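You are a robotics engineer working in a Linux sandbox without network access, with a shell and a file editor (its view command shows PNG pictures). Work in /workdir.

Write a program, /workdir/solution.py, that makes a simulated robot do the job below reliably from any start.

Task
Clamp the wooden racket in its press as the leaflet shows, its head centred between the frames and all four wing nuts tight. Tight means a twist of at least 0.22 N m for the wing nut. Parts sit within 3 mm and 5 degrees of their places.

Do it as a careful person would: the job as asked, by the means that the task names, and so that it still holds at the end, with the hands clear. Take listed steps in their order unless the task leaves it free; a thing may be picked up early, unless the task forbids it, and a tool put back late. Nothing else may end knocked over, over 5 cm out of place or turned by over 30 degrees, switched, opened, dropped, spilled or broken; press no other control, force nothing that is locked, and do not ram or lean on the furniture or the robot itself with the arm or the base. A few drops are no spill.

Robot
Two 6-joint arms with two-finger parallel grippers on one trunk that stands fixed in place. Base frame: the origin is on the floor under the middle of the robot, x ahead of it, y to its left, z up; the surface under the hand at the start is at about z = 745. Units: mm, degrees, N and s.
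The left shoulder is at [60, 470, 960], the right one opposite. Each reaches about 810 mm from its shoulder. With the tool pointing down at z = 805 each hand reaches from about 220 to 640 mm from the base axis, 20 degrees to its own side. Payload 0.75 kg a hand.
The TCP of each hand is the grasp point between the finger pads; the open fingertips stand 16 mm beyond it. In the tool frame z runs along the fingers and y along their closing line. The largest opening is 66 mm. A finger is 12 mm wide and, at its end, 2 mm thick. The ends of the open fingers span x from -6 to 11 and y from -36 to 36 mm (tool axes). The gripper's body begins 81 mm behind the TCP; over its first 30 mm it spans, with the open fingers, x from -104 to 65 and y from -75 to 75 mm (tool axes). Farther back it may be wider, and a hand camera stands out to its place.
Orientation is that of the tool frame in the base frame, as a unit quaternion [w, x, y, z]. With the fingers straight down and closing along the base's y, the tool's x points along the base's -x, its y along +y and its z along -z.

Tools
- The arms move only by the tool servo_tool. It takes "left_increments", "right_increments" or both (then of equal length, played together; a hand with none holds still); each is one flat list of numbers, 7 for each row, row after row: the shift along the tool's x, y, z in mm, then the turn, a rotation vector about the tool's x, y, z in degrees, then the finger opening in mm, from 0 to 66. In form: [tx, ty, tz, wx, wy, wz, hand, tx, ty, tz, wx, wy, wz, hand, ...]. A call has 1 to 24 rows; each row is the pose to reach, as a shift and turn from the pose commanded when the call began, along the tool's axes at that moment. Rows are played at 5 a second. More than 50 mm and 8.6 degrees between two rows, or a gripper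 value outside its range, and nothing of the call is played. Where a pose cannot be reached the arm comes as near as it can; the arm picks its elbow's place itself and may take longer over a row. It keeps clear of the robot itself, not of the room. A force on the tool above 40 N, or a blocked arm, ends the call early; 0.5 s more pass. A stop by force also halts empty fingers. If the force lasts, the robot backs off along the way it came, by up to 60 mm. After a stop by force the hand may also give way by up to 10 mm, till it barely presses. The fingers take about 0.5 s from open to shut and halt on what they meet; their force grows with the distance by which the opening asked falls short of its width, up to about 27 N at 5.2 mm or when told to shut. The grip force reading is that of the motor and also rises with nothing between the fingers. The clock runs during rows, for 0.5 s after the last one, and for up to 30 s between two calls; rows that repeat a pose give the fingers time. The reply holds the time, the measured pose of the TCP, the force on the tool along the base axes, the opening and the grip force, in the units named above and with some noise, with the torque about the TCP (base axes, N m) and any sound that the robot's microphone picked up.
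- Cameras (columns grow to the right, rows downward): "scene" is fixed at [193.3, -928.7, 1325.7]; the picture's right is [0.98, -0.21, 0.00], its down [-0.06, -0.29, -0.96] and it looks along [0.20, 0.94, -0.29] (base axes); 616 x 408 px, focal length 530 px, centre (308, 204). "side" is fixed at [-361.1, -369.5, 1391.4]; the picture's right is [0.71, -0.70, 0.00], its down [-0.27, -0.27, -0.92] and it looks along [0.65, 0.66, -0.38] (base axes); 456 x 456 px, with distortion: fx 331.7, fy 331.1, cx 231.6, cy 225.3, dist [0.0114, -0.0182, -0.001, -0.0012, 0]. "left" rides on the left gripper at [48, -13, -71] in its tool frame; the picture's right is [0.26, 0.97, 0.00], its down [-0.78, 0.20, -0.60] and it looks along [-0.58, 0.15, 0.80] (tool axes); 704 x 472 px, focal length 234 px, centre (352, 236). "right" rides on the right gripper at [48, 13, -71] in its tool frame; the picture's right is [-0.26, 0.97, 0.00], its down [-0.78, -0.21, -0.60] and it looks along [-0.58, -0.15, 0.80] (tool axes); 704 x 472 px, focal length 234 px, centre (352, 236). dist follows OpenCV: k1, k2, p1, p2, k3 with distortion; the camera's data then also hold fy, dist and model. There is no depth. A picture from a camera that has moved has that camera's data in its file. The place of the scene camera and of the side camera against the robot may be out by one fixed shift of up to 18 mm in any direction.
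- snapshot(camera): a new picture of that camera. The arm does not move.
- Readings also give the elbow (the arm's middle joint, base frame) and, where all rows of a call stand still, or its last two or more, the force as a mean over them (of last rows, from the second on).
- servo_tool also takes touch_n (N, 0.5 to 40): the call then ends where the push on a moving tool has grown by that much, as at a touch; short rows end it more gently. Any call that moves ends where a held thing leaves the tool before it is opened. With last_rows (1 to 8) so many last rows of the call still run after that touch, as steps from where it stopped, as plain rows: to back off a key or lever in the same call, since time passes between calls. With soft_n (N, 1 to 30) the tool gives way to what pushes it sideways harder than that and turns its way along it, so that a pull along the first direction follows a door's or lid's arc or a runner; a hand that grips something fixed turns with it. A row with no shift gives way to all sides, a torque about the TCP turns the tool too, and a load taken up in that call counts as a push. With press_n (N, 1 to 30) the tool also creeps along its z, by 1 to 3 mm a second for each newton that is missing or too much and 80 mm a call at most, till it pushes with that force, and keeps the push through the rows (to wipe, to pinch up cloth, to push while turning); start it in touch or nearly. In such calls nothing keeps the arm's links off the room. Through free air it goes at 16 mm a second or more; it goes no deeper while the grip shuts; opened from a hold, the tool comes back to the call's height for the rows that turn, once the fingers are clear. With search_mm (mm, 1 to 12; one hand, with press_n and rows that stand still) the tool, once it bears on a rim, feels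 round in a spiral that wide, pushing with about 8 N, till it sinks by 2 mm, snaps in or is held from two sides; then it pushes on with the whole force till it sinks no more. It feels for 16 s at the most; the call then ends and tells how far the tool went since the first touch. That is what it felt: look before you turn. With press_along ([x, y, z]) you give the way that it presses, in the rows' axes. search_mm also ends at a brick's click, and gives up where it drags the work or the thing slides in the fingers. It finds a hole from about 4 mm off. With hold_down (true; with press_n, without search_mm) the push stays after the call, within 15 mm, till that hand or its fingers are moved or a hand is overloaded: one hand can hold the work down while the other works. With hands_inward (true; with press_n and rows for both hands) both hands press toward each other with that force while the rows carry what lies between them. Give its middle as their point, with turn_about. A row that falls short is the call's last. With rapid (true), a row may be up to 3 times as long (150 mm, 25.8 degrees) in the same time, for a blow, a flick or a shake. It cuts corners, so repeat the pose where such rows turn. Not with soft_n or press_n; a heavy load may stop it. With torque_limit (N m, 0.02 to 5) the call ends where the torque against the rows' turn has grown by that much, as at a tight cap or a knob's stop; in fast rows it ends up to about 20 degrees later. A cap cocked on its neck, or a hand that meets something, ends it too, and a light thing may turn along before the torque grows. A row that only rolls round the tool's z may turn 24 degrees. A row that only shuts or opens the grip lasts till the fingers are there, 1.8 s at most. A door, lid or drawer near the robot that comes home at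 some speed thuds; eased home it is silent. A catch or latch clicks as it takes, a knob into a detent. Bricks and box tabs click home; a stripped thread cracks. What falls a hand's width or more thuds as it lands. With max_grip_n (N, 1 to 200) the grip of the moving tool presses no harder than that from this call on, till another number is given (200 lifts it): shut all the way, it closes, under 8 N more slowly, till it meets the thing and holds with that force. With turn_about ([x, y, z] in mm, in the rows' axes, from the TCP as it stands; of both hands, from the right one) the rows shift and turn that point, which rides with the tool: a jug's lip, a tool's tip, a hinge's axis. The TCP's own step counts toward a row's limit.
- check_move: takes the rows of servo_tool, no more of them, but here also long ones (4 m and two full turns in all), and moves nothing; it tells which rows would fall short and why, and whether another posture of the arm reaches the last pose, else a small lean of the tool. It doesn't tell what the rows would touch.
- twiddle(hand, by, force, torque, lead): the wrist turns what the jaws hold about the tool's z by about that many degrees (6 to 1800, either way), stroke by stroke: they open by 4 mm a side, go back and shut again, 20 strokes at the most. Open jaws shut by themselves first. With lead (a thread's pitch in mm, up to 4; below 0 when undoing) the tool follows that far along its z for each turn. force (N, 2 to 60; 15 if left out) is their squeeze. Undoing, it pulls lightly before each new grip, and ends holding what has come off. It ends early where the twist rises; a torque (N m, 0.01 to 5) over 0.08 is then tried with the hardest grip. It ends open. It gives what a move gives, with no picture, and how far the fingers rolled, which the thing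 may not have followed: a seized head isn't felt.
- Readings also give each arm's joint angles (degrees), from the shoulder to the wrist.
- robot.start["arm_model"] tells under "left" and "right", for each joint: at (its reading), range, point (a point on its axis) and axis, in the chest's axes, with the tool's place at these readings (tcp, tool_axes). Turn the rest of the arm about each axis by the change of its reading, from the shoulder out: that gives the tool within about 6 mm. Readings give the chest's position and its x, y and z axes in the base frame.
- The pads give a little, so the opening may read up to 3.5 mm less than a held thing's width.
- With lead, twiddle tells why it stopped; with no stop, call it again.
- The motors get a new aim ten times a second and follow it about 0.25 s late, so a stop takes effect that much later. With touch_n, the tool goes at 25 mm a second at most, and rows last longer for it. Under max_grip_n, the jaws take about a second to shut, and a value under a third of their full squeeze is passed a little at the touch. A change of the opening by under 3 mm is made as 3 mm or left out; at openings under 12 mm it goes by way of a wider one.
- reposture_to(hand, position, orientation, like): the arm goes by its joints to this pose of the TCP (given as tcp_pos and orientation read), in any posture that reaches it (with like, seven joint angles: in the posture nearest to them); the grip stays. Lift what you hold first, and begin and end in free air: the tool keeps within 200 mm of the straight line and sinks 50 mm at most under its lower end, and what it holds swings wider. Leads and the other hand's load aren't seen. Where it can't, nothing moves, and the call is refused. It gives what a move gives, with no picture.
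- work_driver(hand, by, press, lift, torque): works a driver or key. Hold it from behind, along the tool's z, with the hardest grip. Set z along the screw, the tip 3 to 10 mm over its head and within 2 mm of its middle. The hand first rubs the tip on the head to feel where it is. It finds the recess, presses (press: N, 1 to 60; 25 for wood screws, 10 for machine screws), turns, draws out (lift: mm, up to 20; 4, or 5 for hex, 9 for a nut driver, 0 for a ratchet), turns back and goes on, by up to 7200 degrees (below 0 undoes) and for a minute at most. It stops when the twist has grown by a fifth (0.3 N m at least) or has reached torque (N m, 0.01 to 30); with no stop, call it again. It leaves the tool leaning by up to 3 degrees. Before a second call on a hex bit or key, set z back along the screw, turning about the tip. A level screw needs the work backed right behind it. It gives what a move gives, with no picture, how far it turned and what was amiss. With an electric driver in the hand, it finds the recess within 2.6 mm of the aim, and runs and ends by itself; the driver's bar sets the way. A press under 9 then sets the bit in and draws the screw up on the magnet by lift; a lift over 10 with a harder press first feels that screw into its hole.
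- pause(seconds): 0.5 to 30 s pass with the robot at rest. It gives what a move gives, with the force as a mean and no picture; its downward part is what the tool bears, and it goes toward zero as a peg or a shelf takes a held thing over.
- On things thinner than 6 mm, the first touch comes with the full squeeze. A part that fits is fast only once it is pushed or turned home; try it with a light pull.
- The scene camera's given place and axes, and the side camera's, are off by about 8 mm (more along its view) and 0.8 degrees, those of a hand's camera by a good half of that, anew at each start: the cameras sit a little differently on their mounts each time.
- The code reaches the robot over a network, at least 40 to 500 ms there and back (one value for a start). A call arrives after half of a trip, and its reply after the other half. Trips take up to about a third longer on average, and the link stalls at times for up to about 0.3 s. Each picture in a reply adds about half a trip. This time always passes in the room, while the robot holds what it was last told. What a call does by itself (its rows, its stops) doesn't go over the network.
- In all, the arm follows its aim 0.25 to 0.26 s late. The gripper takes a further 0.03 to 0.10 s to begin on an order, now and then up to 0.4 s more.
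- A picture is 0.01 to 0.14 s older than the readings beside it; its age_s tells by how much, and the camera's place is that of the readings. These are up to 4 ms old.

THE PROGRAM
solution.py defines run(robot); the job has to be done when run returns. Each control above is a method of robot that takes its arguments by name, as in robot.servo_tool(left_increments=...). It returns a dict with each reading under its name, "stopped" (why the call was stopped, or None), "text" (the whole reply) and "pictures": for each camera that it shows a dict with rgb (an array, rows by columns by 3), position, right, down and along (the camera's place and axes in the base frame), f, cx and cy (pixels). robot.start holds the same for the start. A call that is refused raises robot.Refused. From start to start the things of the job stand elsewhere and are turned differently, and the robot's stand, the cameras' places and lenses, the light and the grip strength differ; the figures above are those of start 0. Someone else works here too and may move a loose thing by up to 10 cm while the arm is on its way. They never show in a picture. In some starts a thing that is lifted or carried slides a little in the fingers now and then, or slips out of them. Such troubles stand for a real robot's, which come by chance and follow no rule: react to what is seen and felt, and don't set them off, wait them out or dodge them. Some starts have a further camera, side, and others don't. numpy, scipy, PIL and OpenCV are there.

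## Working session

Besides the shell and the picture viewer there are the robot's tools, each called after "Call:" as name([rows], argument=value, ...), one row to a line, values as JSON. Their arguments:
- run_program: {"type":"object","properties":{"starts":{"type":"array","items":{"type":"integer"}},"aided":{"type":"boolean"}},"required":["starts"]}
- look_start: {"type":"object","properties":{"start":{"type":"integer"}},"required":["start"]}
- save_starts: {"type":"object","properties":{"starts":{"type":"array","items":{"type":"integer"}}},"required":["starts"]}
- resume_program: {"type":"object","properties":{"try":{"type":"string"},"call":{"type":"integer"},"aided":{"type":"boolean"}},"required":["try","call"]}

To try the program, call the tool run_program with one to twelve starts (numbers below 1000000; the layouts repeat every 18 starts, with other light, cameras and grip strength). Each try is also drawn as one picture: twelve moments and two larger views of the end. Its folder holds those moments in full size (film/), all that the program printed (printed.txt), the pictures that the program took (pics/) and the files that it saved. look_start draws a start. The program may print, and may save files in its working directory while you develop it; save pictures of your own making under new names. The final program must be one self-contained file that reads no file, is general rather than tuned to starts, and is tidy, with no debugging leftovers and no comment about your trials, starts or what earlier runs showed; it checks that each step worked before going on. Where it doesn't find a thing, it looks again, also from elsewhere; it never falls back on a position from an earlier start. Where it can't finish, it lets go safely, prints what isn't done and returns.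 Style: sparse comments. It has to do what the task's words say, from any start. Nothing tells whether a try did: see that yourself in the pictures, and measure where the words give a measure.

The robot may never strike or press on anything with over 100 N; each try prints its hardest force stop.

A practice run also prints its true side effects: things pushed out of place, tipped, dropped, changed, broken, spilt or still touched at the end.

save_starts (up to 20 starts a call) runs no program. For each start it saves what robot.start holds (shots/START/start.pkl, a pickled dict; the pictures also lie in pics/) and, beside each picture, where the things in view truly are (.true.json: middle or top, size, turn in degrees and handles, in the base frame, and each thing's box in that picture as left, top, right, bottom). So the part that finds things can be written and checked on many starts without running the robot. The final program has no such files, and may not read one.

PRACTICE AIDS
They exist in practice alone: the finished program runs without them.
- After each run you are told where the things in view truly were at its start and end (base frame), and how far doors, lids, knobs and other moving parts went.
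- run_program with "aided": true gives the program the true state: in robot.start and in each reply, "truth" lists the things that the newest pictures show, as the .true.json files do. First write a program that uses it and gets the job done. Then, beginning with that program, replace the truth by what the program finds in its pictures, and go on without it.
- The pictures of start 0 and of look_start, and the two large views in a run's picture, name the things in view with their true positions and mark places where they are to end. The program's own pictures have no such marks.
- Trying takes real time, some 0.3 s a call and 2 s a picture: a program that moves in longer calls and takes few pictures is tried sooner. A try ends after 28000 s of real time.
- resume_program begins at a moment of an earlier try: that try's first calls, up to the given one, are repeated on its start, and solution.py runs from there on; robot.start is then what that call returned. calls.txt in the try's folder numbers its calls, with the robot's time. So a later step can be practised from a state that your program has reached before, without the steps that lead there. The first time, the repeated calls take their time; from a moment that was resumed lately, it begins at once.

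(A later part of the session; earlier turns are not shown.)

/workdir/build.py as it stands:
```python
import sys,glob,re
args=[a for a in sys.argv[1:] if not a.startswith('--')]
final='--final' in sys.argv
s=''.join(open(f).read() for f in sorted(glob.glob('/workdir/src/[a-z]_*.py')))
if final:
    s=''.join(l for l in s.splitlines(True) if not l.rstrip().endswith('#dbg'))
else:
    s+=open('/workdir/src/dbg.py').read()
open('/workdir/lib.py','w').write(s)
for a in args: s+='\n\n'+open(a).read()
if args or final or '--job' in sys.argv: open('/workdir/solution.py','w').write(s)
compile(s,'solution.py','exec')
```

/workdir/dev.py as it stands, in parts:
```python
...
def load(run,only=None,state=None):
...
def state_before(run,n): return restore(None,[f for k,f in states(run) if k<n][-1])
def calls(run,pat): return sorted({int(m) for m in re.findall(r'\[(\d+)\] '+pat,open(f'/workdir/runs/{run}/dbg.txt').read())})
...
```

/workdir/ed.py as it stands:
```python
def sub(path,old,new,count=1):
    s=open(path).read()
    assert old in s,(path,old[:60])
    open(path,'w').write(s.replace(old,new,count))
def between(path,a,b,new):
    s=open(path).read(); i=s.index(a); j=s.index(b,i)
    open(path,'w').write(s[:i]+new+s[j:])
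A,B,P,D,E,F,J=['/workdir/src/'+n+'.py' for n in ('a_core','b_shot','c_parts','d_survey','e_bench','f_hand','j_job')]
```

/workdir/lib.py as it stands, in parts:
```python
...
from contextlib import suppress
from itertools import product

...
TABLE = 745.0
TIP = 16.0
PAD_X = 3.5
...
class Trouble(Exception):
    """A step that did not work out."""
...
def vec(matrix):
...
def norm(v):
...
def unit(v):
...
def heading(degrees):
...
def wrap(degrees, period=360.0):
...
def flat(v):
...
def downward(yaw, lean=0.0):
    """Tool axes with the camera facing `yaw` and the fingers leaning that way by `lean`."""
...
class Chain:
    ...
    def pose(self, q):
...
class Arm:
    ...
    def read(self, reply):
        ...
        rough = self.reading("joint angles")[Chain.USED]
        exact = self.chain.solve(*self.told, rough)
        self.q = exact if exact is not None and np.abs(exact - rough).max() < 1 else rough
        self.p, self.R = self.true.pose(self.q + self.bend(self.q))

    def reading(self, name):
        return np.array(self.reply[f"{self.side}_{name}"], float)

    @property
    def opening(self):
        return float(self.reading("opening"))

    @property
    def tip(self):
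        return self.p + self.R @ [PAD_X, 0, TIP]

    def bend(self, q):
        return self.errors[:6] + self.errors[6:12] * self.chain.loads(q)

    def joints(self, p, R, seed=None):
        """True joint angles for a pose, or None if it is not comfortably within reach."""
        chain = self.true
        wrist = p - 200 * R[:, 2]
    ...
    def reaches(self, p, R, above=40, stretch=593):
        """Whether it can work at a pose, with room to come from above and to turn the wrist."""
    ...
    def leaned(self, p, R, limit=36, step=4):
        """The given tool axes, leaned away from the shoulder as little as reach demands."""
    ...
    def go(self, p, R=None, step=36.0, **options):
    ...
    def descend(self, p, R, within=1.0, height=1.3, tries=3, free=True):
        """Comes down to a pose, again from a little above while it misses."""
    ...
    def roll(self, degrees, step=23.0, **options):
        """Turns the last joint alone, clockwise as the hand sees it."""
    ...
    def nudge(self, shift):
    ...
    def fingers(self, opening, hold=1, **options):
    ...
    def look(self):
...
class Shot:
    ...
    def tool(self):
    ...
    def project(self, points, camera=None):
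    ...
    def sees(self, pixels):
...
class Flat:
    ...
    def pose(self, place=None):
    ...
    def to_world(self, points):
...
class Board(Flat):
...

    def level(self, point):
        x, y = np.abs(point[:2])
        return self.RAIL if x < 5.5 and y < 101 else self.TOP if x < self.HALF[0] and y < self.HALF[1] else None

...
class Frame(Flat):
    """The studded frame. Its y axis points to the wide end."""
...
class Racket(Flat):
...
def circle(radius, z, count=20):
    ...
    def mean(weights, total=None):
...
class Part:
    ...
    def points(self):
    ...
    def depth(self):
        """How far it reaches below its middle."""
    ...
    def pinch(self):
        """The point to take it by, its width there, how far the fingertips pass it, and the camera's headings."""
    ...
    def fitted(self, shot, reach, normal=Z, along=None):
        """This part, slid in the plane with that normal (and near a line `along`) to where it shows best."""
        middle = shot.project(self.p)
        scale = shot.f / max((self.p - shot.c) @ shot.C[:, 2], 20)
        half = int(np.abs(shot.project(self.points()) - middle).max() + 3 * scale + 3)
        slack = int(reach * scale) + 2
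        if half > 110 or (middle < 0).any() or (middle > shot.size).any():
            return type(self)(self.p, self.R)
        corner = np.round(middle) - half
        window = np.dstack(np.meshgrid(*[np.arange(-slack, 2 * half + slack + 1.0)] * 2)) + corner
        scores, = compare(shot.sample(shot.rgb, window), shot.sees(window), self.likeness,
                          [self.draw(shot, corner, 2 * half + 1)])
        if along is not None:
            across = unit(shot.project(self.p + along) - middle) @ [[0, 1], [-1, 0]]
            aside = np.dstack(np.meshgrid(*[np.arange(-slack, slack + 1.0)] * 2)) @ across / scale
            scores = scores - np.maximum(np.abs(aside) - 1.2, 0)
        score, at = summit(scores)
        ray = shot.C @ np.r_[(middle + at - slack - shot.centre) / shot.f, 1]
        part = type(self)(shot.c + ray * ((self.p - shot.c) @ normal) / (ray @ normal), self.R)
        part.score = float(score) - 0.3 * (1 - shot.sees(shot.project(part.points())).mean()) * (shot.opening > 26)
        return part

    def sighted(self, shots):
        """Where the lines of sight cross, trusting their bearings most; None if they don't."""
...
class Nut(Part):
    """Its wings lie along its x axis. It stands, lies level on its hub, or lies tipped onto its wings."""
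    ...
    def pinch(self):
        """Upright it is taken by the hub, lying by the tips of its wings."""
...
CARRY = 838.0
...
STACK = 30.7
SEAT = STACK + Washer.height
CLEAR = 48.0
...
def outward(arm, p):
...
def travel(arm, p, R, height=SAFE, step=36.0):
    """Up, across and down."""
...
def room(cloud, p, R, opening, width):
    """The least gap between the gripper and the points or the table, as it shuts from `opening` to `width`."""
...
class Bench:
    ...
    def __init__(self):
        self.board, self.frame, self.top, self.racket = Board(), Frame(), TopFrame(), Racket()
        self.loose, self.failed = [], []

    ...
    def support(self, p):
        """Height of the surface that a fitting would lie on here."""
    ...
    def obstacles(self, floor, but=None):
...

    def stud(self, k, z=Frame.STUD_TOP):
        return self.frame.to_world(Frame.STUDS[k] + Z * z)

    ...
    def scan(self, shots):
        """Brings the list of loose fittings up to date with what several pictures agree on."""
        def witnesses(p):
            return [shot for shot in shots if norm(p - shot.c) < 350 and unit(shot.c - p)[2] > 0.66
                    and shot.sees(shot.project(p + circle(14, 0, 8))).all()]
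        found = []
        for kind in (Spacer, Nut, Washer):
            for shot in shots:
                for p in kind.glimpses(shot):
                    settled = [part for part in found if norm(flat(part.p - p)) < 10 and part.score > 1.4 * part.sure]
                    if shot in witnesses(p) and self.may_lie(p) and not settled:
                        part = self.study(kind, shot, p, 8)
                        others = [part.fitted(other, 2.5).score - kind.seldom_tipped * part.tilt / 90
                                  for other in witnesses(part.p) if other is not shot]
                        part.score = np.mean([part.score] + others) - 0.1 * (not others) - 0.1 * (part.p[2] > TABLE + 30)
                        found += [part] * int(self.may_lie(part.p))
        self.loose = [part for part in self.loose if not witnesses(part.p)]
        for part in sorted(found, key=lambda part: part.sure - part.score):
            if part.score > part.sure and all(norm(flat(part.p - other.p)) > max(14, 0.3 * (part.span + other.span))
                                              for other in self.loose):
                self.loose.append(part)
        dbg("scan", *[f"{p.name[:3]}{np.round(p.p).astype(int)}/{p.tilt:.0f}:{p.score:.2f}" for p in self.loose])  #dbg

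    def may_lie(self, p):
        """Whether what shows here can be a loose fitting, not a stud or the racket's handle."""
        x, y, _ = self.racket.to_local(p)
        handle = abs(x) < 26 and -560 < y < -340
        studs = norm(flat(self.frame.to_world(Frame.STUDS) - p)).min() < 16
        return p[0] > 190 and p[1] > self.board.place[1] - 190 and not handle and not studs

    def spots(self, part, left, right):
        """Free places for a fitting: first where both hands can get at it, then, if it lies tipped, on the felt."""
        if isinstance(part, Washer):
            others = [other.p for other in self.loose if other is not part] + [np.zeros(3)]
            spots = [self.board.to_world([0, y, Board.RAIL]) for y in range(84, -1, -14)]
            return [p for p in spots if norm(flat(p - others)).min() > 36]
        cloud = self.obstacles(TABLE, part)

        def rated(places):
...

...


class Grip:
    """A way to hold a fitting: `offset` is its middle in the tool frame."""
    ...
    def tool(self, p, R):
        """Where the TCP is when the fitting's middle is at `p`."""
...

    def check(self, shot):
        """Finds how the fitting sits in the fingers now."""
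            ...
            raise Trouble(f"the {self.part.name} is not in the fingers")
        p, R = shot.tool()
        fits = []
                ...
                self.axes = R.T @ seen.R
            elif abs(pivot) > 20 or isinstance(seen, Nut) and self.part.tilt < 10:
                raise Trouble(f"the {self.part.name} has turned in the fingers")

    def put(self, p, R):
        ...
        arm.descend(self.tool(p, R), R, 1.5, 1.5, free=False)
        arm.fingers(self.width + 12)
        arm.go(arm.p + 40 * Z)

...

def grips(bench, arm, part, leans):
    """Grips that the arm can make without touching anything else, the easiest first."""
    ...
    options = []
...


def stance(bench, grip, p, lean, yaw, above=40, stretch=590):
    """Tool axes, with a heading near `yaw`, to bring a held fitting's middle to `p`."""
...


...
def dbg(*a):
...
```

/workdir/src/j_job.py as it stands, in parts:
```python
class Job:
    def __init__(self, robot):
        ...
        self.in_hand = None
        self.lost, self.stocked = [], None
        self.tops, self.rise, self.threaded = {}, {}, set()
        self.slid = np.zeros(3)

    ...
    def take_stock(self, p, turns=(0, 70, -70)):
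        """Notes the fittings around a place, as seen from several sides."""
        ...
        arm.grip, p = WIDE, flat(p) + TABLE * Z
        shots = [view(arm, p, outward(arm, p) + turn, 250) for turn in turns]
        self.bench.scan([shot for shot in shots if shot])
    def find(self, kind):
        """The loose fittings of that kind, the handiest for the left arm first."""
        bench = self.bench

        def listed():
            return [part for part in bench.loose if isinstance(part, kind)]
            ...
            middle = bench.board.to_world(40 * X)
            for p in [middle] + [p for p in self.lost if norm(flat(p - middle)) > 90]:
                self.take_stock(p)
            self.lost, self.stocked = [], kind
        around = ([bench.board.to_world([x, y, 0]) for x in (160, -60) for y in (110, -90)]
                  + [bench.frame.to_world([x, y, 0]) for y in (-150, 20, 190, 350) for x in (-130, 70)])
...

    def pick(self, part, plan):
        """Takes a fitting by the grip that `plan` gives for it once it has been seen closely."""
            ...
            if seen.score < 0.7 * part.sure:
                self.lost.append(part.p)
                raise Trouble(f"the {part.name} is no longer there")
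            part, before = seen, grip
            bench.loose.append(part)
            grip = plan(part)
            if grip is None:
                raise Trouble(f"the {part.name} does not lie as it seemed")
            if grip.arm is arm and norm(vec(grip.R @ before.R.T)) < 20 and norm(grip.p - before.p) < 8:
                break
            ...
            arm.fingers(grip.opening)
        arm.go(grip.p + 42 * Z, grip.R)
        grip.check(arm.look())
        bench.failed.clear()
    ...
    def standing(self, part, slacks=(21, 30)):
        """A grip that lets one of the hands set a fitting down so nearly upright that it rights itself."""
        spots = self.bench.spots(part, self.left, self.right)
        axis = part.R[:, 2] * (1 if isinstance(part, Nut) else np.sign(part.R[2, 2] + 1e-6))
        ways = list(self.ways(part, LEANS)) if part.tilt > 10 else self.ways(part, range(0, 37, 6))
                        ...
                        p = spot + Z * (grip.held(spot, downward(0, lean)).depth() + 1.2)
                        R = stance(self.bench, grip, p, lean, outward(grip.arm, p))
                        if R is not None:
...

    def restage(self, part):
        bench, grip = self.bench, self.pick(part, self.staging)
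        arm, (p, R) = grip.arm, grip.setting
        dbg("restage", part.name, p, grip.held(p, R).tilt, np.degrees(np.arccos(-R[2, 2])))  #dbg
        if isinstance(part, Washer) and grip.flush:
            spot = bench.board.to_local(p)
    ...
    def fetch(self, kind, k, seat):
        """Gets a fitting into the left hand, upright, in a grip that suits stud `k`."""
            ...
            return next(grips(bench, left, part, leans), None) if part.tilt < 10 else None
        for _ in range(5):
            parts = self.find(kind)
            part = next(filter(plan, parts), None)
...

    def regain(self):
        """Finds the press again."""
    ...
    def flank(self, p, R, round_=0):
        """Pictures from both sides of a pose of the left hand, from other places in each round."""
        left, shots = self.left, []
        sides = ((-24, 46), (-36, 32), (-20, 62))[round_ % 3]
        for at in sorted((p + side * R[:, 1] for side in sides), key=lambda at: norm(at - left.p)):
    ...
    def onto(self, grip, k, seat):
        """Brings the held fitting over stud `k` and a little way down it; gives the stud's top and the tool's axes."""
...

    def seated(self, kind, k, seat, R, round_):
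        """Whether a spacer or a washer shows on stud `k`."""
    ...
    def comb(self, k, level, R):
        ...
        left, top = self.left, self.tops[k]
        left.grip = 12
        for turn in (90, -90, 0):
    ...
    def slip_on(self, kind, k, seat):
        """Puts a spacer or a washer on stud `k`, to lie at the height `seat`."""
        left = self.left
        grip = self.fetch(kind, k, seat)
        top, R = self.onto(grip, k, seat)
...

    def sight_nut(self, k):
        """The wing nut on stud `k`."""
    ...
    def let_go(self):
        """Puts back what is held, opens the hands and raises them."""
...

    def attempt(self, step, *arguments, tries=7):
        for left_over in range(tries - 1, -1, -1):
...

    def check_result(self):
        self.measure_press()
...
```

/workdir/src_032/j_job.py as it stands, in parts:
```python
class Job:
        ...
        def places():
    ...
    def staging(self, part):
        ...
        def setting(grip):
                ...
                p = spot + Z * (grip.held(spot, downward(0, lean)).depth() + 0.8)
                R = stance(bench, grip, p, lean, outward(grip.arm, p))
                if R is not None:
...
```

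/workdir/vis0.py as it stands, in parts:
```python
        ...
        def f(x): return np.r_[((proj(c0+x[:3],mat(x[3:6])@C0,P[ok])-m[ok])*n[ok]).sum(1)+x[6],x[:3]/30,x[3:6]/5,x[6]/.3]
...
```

View /workdir/v/a.png

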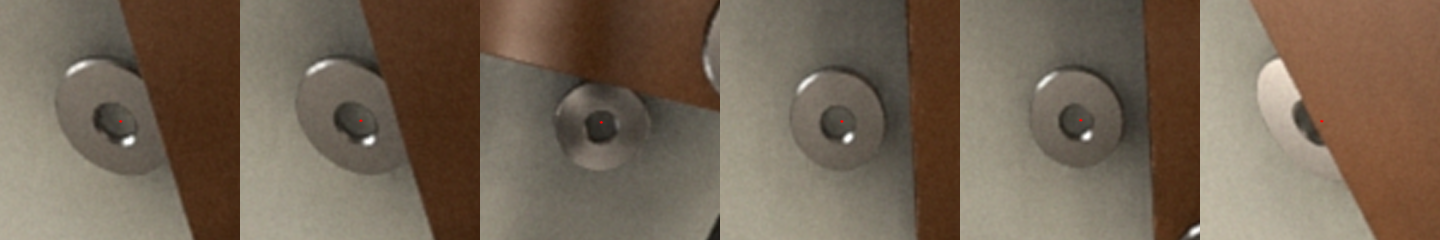

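```bash
cd /workdir && cat > e8.py <<'E'
from ed import *
# thresholds
sub(B,"""    def level(self, point):
        return self.BAR[2] if""","""    @property
    def least_share(self):
        \"\"\"On the press, half of its outline has wood behind it.\"\"\"
        return 0.5 if self.z == TABLE else 0.37

    def level(self, point):
        return self.BAR[2] if""")
sub(P,"""        part.score = float(score) - 0.3 * (1 - shot.sees(shot.project(part.points())).mean()) * (shot.opening > 26)
""","""        hidden = (1 - shot.sees(shot.project(part.points())).mean()) * (shot.opening > 26)
        grey_on_grey = self.p[2] < TABLE + 3
        part.score = float(score) - 0.3 * hidden + 0.12 * grey_on_grey
""")
# grips
between(F,"    def check(self, shot):","        p, R = shot.tool()",'''    def lift(self):
        self.arm.go(self.p + 42 * Z, self.R)

    def check(self, shot, leeway=20):
        """Finds how the fitting sits in the fingers now."""
        if not self.holding():
            raise Trouble(f"the {self.part.name} is not in the fingers")
''')
sub(F,"elif abs(pivot) > 20 or isinstance(seen, Nut) and self.part.tilt < 10:","elif abs(pivot) > leeway:")
sub(F,"arm.fingers(self.width + 12)\n        arm.go(arm.p + 40 * Z)","arm.fingers(arm.opening + 13)\n        arm.go(arm.p + 40 * Z)")
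between(F,"def grips(bench","def stance(",'''class Grab(Grip):
    """A hold from any side, only good for drawing a fitting away from what crowds it."""

    def __init__(self, arm, part, floor, yaw, lean, aside, crowd):
        self.arm, self.part, self.yaw, self.lean, self.flush = arm, part, yaw, lean, True
        self.R = downward(yaw, lean)
        across = (part.points() - part.p) @ self.R[:, 1]
        self.width, self.opening = np.ptp(across), np.ptp(across) + 11
        contact = flat(part.p + aside * heading(yaw) + self.R[:, 1] * (across.max() + across.min()) / 2)
        self.p = contact + Z * floor - self.R @ [PAD_X + 4.8 * np.clip(lean / 20, -1, 1), 0, TIP]
        self.offset, self.axes = (part.p - self.p) @ self.R, self.R.T @ part.R
        self.out = 13 * unit(np.sum(unit(contact - flat(crowd)), 0))

    def holding(self):
        return self.arm.opening > 2

    def lift(self):
        self.arm.go(self.p + self.out + 3 * Z, self.R, 4, free=False)
        self.arm.go(self.p + self.out + 42 * Z, self.R)

    def check(self, shot):
        if not self.holding():
            raise Trouble(f"the {self.part.name} is not in the fingers")


def easiest(bench, options):
    """Those of the (cost, grip) options that are in reach; last come grips like those that have failed."""
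    def failures(grip):
        return sum(norm(old.p - grip.p) < 12 and norm(vec(old.R @ grip.R.T)) < 18 for old in bench.failed)
    ranked = sorted(options, key=lambda option: option[0] + 40 * failures(option[1]))
    return (grip for _, grip in ranked if grip.arm.reaches(grip.p, grip.R))


def grips(bench, arm, part, leans):
    """Grips that the arm can make without touching anything else, the easiest first."""
    floor = part.p[2] - part.depth()
    if abs(floor - TABLE - Board.RAIL) < 0.5:
        floor = TABLE + Board.TOP
    cloud, options = bench.around(part, floor), []
    for yaw, lean in product(part.pinch()[3], leans):
        grip = Grip(arm, part, floor, yaw, lean)
        gap, grip.opening = max((room(cloud, grip.p, grip.R, opening, grip.width) + (opening - grip.opening) / 8, opening)
                                for opening in (grip.opening, grip.opening - 11))
        if gap > -1.5:
            options.append((abs(lean) - 5 * min(gap, 4) + 0.03 * abs(wrap(yaw - outward(arm, part.p))), grip))
    return easiest(bench, options)


def grabs(bench, arm, part):
    options = []
    for floor in {bench.support(p) for p in part.p + circle(12, 0, 8)}:
        cloud = bench.around(part, floor)
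        crowd = cloud[norm(flat(cloud - part.p)) < 32]
        for yaw, lean, aside in product(range(0, 360, 15), (0, -14, 14, -28, 28), (0, -5, 5)):
            if abs(floor - part.p[2] + part.depth()) < 11:
                grab = Grab(arm, part, floor, yaw, lean, aside, crowd)
                gap = room(cloud, grab.p, grab.R, grab.opening, 8)
                options.append((0.3 * abs(lean) + 1.5 * abs(aside) - 6 * min(gap, 3) + 0.5 * floor, grab))
    return easiest(bench, options)


''')
# bench
sub(E,"self.loose, self.failed = [], []","self.loose, self.failed, self.bare = [], [], []")
sub(E,"    def stud(self, k,",'''    def around(self, part, floor):
        """The obstacles near a fitting, drawn out downward as the hand passes them on its way."""
        cloud = self.obstacles(floor, part)
        distance = norm(flat(cloud - part.p))
        passed = np.concatenate([cloud[distance < 55] - Z * lower for lower in range(6, 45, 6)])
        return np.concatenate([cloud[distance < 260], passed[passed[:, 2] > floor + 2]])

    def stud(self, k,''')
sub(E,"""            if part.score > part.sure and all(norm(flat(part.p - other.p)) > max(14, 0.3 * (part.span + other.span))
                                              for other in self.loose):
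""","""            doubted = any(norm(flat(part.p - p)) < 12 for p in self.bare)
            apart = all(norm(flat(part.p - other.p)) > max(14, 0.3 * (part.span + other.span)) for other in self.loose)
            if apart and part.score > part.sure + 0.12 * doubted:
""")
sub(E,"abs(x) < 26 and","abs(x) < 18 and")
between(E,"    def spots(self","        cloud = self.obstacles(TABLE, part)",'''    def rail_spots(self, part):
        others = [other.p for other in self.loose if other is not part] + [np.zeros(3)]
        spots = [self.board.to_world([0, y, Board.RAIL]) for y in range(84, -1, -14)]
        return [p for p in spots if norm(flat(p - others)).min() > 36]

    def spots(self, part, left, right):
        """Free places for a fitting: first where both hands can get at it, then, if it lies tipped, on the felt."""
''')
# job
sub(J,"self.tops, self.rise, self.threaded = {}, {}, set()","self.rise, self.begun, self.retries = {}, set(), 0")
sub(J,"outward(arm, p) + turn, 250) for turn in turns]","outward(arm, p) + turn + wrap(27 * self.retries, 70), 250) for turn in turns]")
between(J,"        around = ([bench.board","    def pick(self",'''        places = [np.array([x, y, 0.0]) for x in (290, 440, 590) for y in range(-320, 700, 145)]
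        places.sort(key=lambda p: min(norm(flat(p - last)) for last in [self.last, bench.board.pose()[0]]))
        while not listed():
            if not places:
                raise Trouble(f"no further {kind.name} was found")
            self.take_stock(places.pop(0), (55, -55))
        return sorted(listed(), key=lambda part: norm(part.p - self.left.shoulder) + 100 * (part.tilt > 10) - 100 * part.score)

''')
sub(J,"""            self.lost, self.stocked = [], kind
""","""            self.stocked = kind
""")
sub(J,"""            for p in [middle] + [p for p in self.lost if norm(flat(p - middle)) > 90]:
                self.take_stock(p)
""","""            for p in [middle] + [p for p in self.lost if norm(flat(p - middle)) > 90]:
                self.take_stock(p)
            self.last, self.lost = [self.last, *self.lost][-1], []
""")
sub(J,"self.lost, self.stocked = [], None","self.lost, self.last, self.stocked = [], np.zeros(3), None")
sub(J,"""                self.lost.append(part.p)
                raise Trouble(f"the {part.name} is no longer""","""                self.lost.append(part.p)
                bench.bare.append(part.p)
                raise Trouble(f"the {part.name} is no longer""")
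sub(J,"""            if grip is None:
                raise Trouble(f"the {part.name} does not lie""","""            if grip is None:
                bench.failed.append(before)
                raise Trouble(f"the {part.name} does not lie""")
sub(J,"        arm.go(grip.p + 42 * Z, grip.R)\n        grip.check","        grip.lift()\n        grip.check")
sub(J,"""        spots = self.bench.spots(part, self.left, self.right)
        axis =""","""        bench = self.bench
        spots = bench.rail_spots(part) if isinstance(part, Washer) else bench.spots(part, self.left, self.right)
        axis =""")
sub(J,"R = stance(self.bench, grip, p, lean, outward(grip.arm, p))","R = stance(bench, grip, p, lean, outward(grip.arm, p))")
between(J,"    def restage(self, part):","        arm, (p, R) = grip.arm",'''    def freeing(self, part):
        """A grab with which a hand can take a fitting out into the open, in whatever way it lies."""
        spots = self.bench.spots(part, self.left, self.right)
        for arm in (self.right, self.left) if part.p[1] < 60 else (self.left, self.right):
            for grab, spot in product(list(islice(grabs(self.bench, arm, part), 6)), spots):
                p = spot + Z * (part.p[2] - grab.floor + 5)
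                R = stance(self.bench, grab, p, grab.lean, outward(arm, p))
                if R is not None and norm(flat(p - part.p)) > 15:
                    grab.setting = p, R
                    return grab
        return None

    def restage(self, part, plan):
        bench, grip = self.bench, self.pick(part, plan)
''')
sub(F,"self.arm, self.part, self.yaw, self.lean, self.flush = arm, part, yaw, lean, True","self.arm, self.part, self.floor, self.yaw, self.lean, self.flush = arm, part, floor, yaw, lean, True")
sub(A,"from itertools import product","from itertools import islice, product")
sub(J,"if isinstance(part, Washer) and grip.flush:","if isinstance(part, Washer) and grip.flush and plan == self.staging:")
between(J,"        for _ in range(5):\n            parts = self.find(kind)","    def regain(self)",'''        for _ in range(7):
            parts = self.find(kind)
            easy = [part for part in parts if sum(norm(flat(old.part.p - part.p)) < 20 for old in bench.failed) < 2]
            options = ((part, way) for way, some in ((plan, easy), (self.staging, easy), (self.freeing, parts)) for part in some)
            part, way = next(((part, way) for part, way in options if way(part)), (None, None))
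            if way is plan:
                return self.pick(part, plan)
            if not way:
                break
            self.restage(part, way)
        raise Trouble(f"no {kind.name} could be taken")

''')
sub(J,"sides = ((-24, 46), (-36, 32), (-20, 62))[round_ % 3]","sides = ((-24, 46), (-36, 32), (-20, 62))[(round_ + self.retries) % 3]")
between(J,"    def seated(self","        left.grip = 12",'''    def seated(self, kind, k, top, seat, R, round_, within=4):
        """Whether a spacer or a washer shows on the stud with that `top`."""
        place = top + Z * (seat + kind.height / 2 - Frame.STUD_TOP)
        seen = kind(place).sighted(self.flank(top + Z * (kind.height / 2 + 30) - R @ [PAD_X, 0, 12], R, round_))
        if seen is None or norm(seen - place) > within:
            return False
        self.rise[k] = top - place + 0.7 * flat(place - seen) * (within <= 4)
        return True

    def comb(self, top, level, R):
        """Strokes down a stud with nearly shut fingers, to free a fitting that hangs askew."""
        left = self.left
''')
between(J,'''        left = self.left
        grip = self.fetch(kind, k, seat)''',"    def sight_nut(self, k):",'''        left, top = self.left, self.bench.stud(k)
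        if (kind, k) in self.begun:
            left.grip = CLEAR
            if self.seated(kind, k, top, seat, left.leaned(top, downward(outward(left, top))), 0, 6):
                return
        grip = self.fetch(kind, k, seat)
        self.begun.add((kind, k))
        top, R = self.onto(grip, k, seat)
        p = grip.tool(top - grip.travel * Z, R)
        left.go(flat(left.p) + Z * p[2], R, 5, free=False)
        grip.check(left.look())
        self.in_hand = None
        self.lost.append(top)
        left.fingers(grip.width + 14)
        left.go(grip.tool(top + Z * (kind.height / 2 + 30), R), R, hold=0)
        for round_ in range(3):
            if self.seated(kind, k, top, seat, R, round_):
                self.lost.pop()
                return
            self.regain()
            if norm(self.bench.stud(k) - top) > 4:
                top = self.bench.stud(k)
            if round_ == 0:
                self.comb(top, seat + kind.height, R)
        raise Trouble(f"a {kind.name} is not on its stud")

    def thread_nut(self, k):
        """Sets a wing nut on stud `k` and gives it half a turn; gives the stud's top."""
        left, grip = self.left, self.fetch(Nut, k, SEAT)
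        self.begun.add((Nut, k))
        top, R = self.onto(grip, k, SEAT)
        left.go(flat(left.p) + Z * (grip.tool(top, R)[2] + Nut.height / 2 - 9.5), R, 3, free=False)
        grip.check(left.look(), 0)
        if left.roll(180, torque_limit=0.2):
            left.roll(-150)
            raise Trouble("a wing nut does not take its thread")
        dbg("first stroke", left.twist, left.p - grip.tool(top + 10 * Z, R))  #dbg
        self.in_hand = None
        left.fingers(CLEAR)
        left.roll(-180)
        return top, R

    def start_nut(self, k):
        """Gets a wing nut onto stud `k` and spins it down to just short of its washer."""
        left, top = self.left, None
        if (Nut, k) in self.begun:
            with suppress(Trouble):
                top = flat(self.sight_nut(k).p) + Z * self.bench.stud(k)[2]
                R = downward(outward(left, top) + 100)
                travel(left, top + 25 * Z, R, CARRY)
        if top is None:
            top, R = self.thread_nut(k)
        self.lost.append(top)
        p = top + Z * (SEAT - Frame.STUD_TOP + 5 + TIP)
        left.descend(p, R, 1.0, 1.5)
        for _ in range(9):
            left.grip = Nut.width + 6
            left.nudge(0.5 * (p - left.p))
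            jammed = left.roll(210, torque_limit=0.15)
            dbg("stroke", left.p - p, left.twist, left.opening, jammed)  #dbg
            left.fingers(CLEAR)
            if jammed:
                break
            left.roll(-210)
        left.go(left.p + 45 * Z, left.leaned(left.p + 45 * Z, R))
        self.sight_nut(k)
        self.lost.pop()

''')
between(J,"    def attempt(self","    def check_result",'''    def attempt(self, step, *arguments, tries=8):
        for self.retries in range(tries):
            try:
                return step(*arguments)
            except Exception as trouble:
                dbg("TROUBLE", step.__name__, trouble if isinstance(trouble, Trouble) else traceback.format_exc())  #dbg
                self.let_go()
                if self.retries == tries - 1:
                    raise

''')
E
python3 e8.py && python3 build.py && grep -n "self.tops\|threaded" src/*.py; grep -n "def seated" -A12 src/j_job.py | head -5
```

```text
src/c_parts.py:205:    """The threaded end of a stud, with `p` at its very top."""
280:    def seated(self, kind, k, top, seat, R, round_, within=4):
281-        """Whether a spacer or a washer shows on the stud with that `top`."""
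282-        place = top + Z * (seat + kind.height / 2 - Frame.STUD_TOP)
283-        seen = kind(place).sighted(self.flank(top + Z * (kind.height / 2 + 30) - R @ [PAD_X, 0, 12], R, round_))
284-        if seen is None or norm(seen - place) > within:
```

```bash
cd /workdir && cat > e9.py <<'E'
from ed import *
sub(J,"            self.last, self.lost = [self.last, *self.lost][-1], []\n            self.stocked = kind\n","            self.lost, self.stocked = [], kind\n")
sub(J,"self.lost, self.last, self.stocked = [], np.zeros(3), None","self.lost, self.stocked = [], None")
sub(J,"places.sort(key=lambda p: min(norm(flat(p - last)) for last in [self.last, bench.board.pose()[0]]))","places.sort(key=lambda p: norm(p - flat(bench.frame.place)) + norm(p - flat(bench.board.place)))")
E
python3 e9.py; python3 build.py; cat > an32.py <<'E'
from dev import *
import lib
from multiprocessing import Pool
lib.VERBOSE=False
def one(f):
    run=f.split('/')[1]; T=open(f).read(); out=[]
    ev=[(int(m[1]),m[2],int(m[3])) for m in re.finditer(r'\[(\d+)\] onto (spacer|washer) (\d)',T)]
    aims=calls(run,'stud ')
    job,shots=load(run,only={n-d for n in aims for d in (0,1,2,3)})
    for n in aims:
        nxt=[e for e in ev if e[0]>n]
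        if not nxt: continue
        _,name,k=nxt[0]; kind,seat=(Spacer,10) if name=='spacer' else (Washer,STACK)
        b=state_before(run,n).bench
        place=b.stud(k,seat+kind.height/2)
        S=[shots[m] for m in sorted(shots) if n-3<=m<=n][-2:]
        sc=[kind(place).fitted(s,8).score for s in S]
        seen=kind(place).sighted(S)
        out.append((name,run,n,round(min(sc),2),round(max(sc),2),None if seen is None else round(norm(seen-place),1)))
    true=[(m[1],float(m[2]),float(m[3])) for m in re.finditer(r'\] (spacer|washer) \[.*\] ([\d.]+)\n.*\] (?:spacer|washer) \[.*\] ([\d.]+)\n.*sighted.*\n.*CHECKPOINT \d+ slip_on',T)]
    return out,true
R=Pool(2).map(one,sorted(glob.glob('runs/038*/dbg.txt')))
for name in('spacer','washer'):
    A=[r for o,_ in R for r in o if r[0]==name]
    print(name,len(A),*sorted(A,key=lambda r:-r[3])[:6],sep='\n  ')
    t=np.array([r[1:] for _,o in R for r in o if r[0]==name]); print(' true',len(t),np.sort(t.min(1))[:10],np.sort(t.mean(1))[:10])
E
python3 an32.py; python3 -c "
import json;d=json.load(open('/workdir/start0/pics/000_scene.true.json')) if __import__('os').path.exists('/workdir/start0/pics/000_scene.true.json') else json.load(open(__import__('glob').glob('/workdir/shots/0/pics/*scene*.true.json')[0]))
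d=d if isinstance(d,list) else d.get('things',d)
for t in d:
    if t['name'] not in('steel washer','black spacer','wing nut'): print(t['name'],t.get('centre'),t.get('size'))"
```

```text
spacer
  54
  ('spacer', '038_start37', 264, np.float64(0.17), np.float64(0.17), None)
  ('spacer', '038_start25', 177, np.float64(0.15), np.float64(0.15), None)
  ('spacer', '038_start37', 247, np.float64(0.15), np.float64(0.17), None)
  ('spacer', '038_start46', 272, np.float64(0.15), np.float64(0.18), None)
  ('spacer', '038_start21', 187, np.float64(0.14), np.float64(0.15), None)
  ('spacer', '038_start32', 225, np.float64(0.14), np.float64(0.18), None)
 true 48 [0.46 0.47 0.52 0.54 0.55 0.55 0.57 0.57 0.57 0.57] [0.48 0.53 0.55 0.57 0.57 0.57 0.58 0.59 0.59 0.59]
washer
  55
  ('washer', '038_start39', 579, np.float64(0.19), np.float64(0.21), None)
  ('washer', '038_start39', 634, np.float64(0.19), np.float64(0.21), None)
  ('washer', '038_start39', 524, np.float64(0.18), np.float64(0.2), None)
  ('washer', '038_start39', 693, np.float64(0.18), np.float64(0.21), None)
  ('washer', '038_start24', 354, np.float64(0.17), np.float64(0.2), None)
  ('washer', '038_start26', 318, np.float64(0.17), np.float64(0.27), None)
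 true 48 [0.36 0.44 0.54 0.55 0.55 0.56 0.58 0.58 0.59 0.6 ] [0.55 0.56 0.58 0.59 0.61 0.62 0.62 0.64 0.65 0.65]
studded press frame [531.0, 320.0, 768.0] [266.0, 226.0, 46.0]
wooden racket [381.0, 436.0, 756.0] [667.0, 202.0, 30.0]
top press frame [630.0, 680.0, 759.0] [266.0, 226.0, 28.0]
fittings board [371.0, -41.0, 753.0] [225.0, 190.0, 17.0]
```

```bash
cd /workdir && ls && wc -l src/*.py
```

```text
an0.py
an1.py
an10.py
an11.py
an12.py
an13.py
an14.py
an15.py
an16.py
an17.py
an18.py
an19.py
an2.py
an20.py
an21.py
an22.py
an23.py
an24.py
an25.py
an26.py
an27.py
an28.py
an29.py
an3.py
an30.py
an31.py
an32.py
an4.py
an5.py
an6.py
an7.py
an8.py
an9.py
build.py
d.sh
dev.py
e1.py
e2.py
e3.py
e4.py
e5.py
e6.py
e7.py
e8.py
e9.py
ed.py
fit0.pkl
fit1.pkl
fit3.pkl
g.sh
lib.py
mont.py
nl.py
pics
plot.py
runs
shots
solution.py
src
src_032
src_036
src_038
start0
t1.py
t2.py
t3.py
t4.py
t5.py
t_mc.py
t_mc2.py
t_nut.py
t_off1.py
t_press.py
t_scan.py
t_top.py
test_a.py
test_b.py
test_c.py
test_d.py
tw.py
v
vis0.py
x0.py
   344 src/a_core.py
   512 src/b_shot.py
   211 src/c_parts.py
   101 src/d_survey.py
    69 src/dbg.py
   124 src/e_bench.py
   208 src/f_hand.py
   758 src/j_job.py
  2327 total
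```

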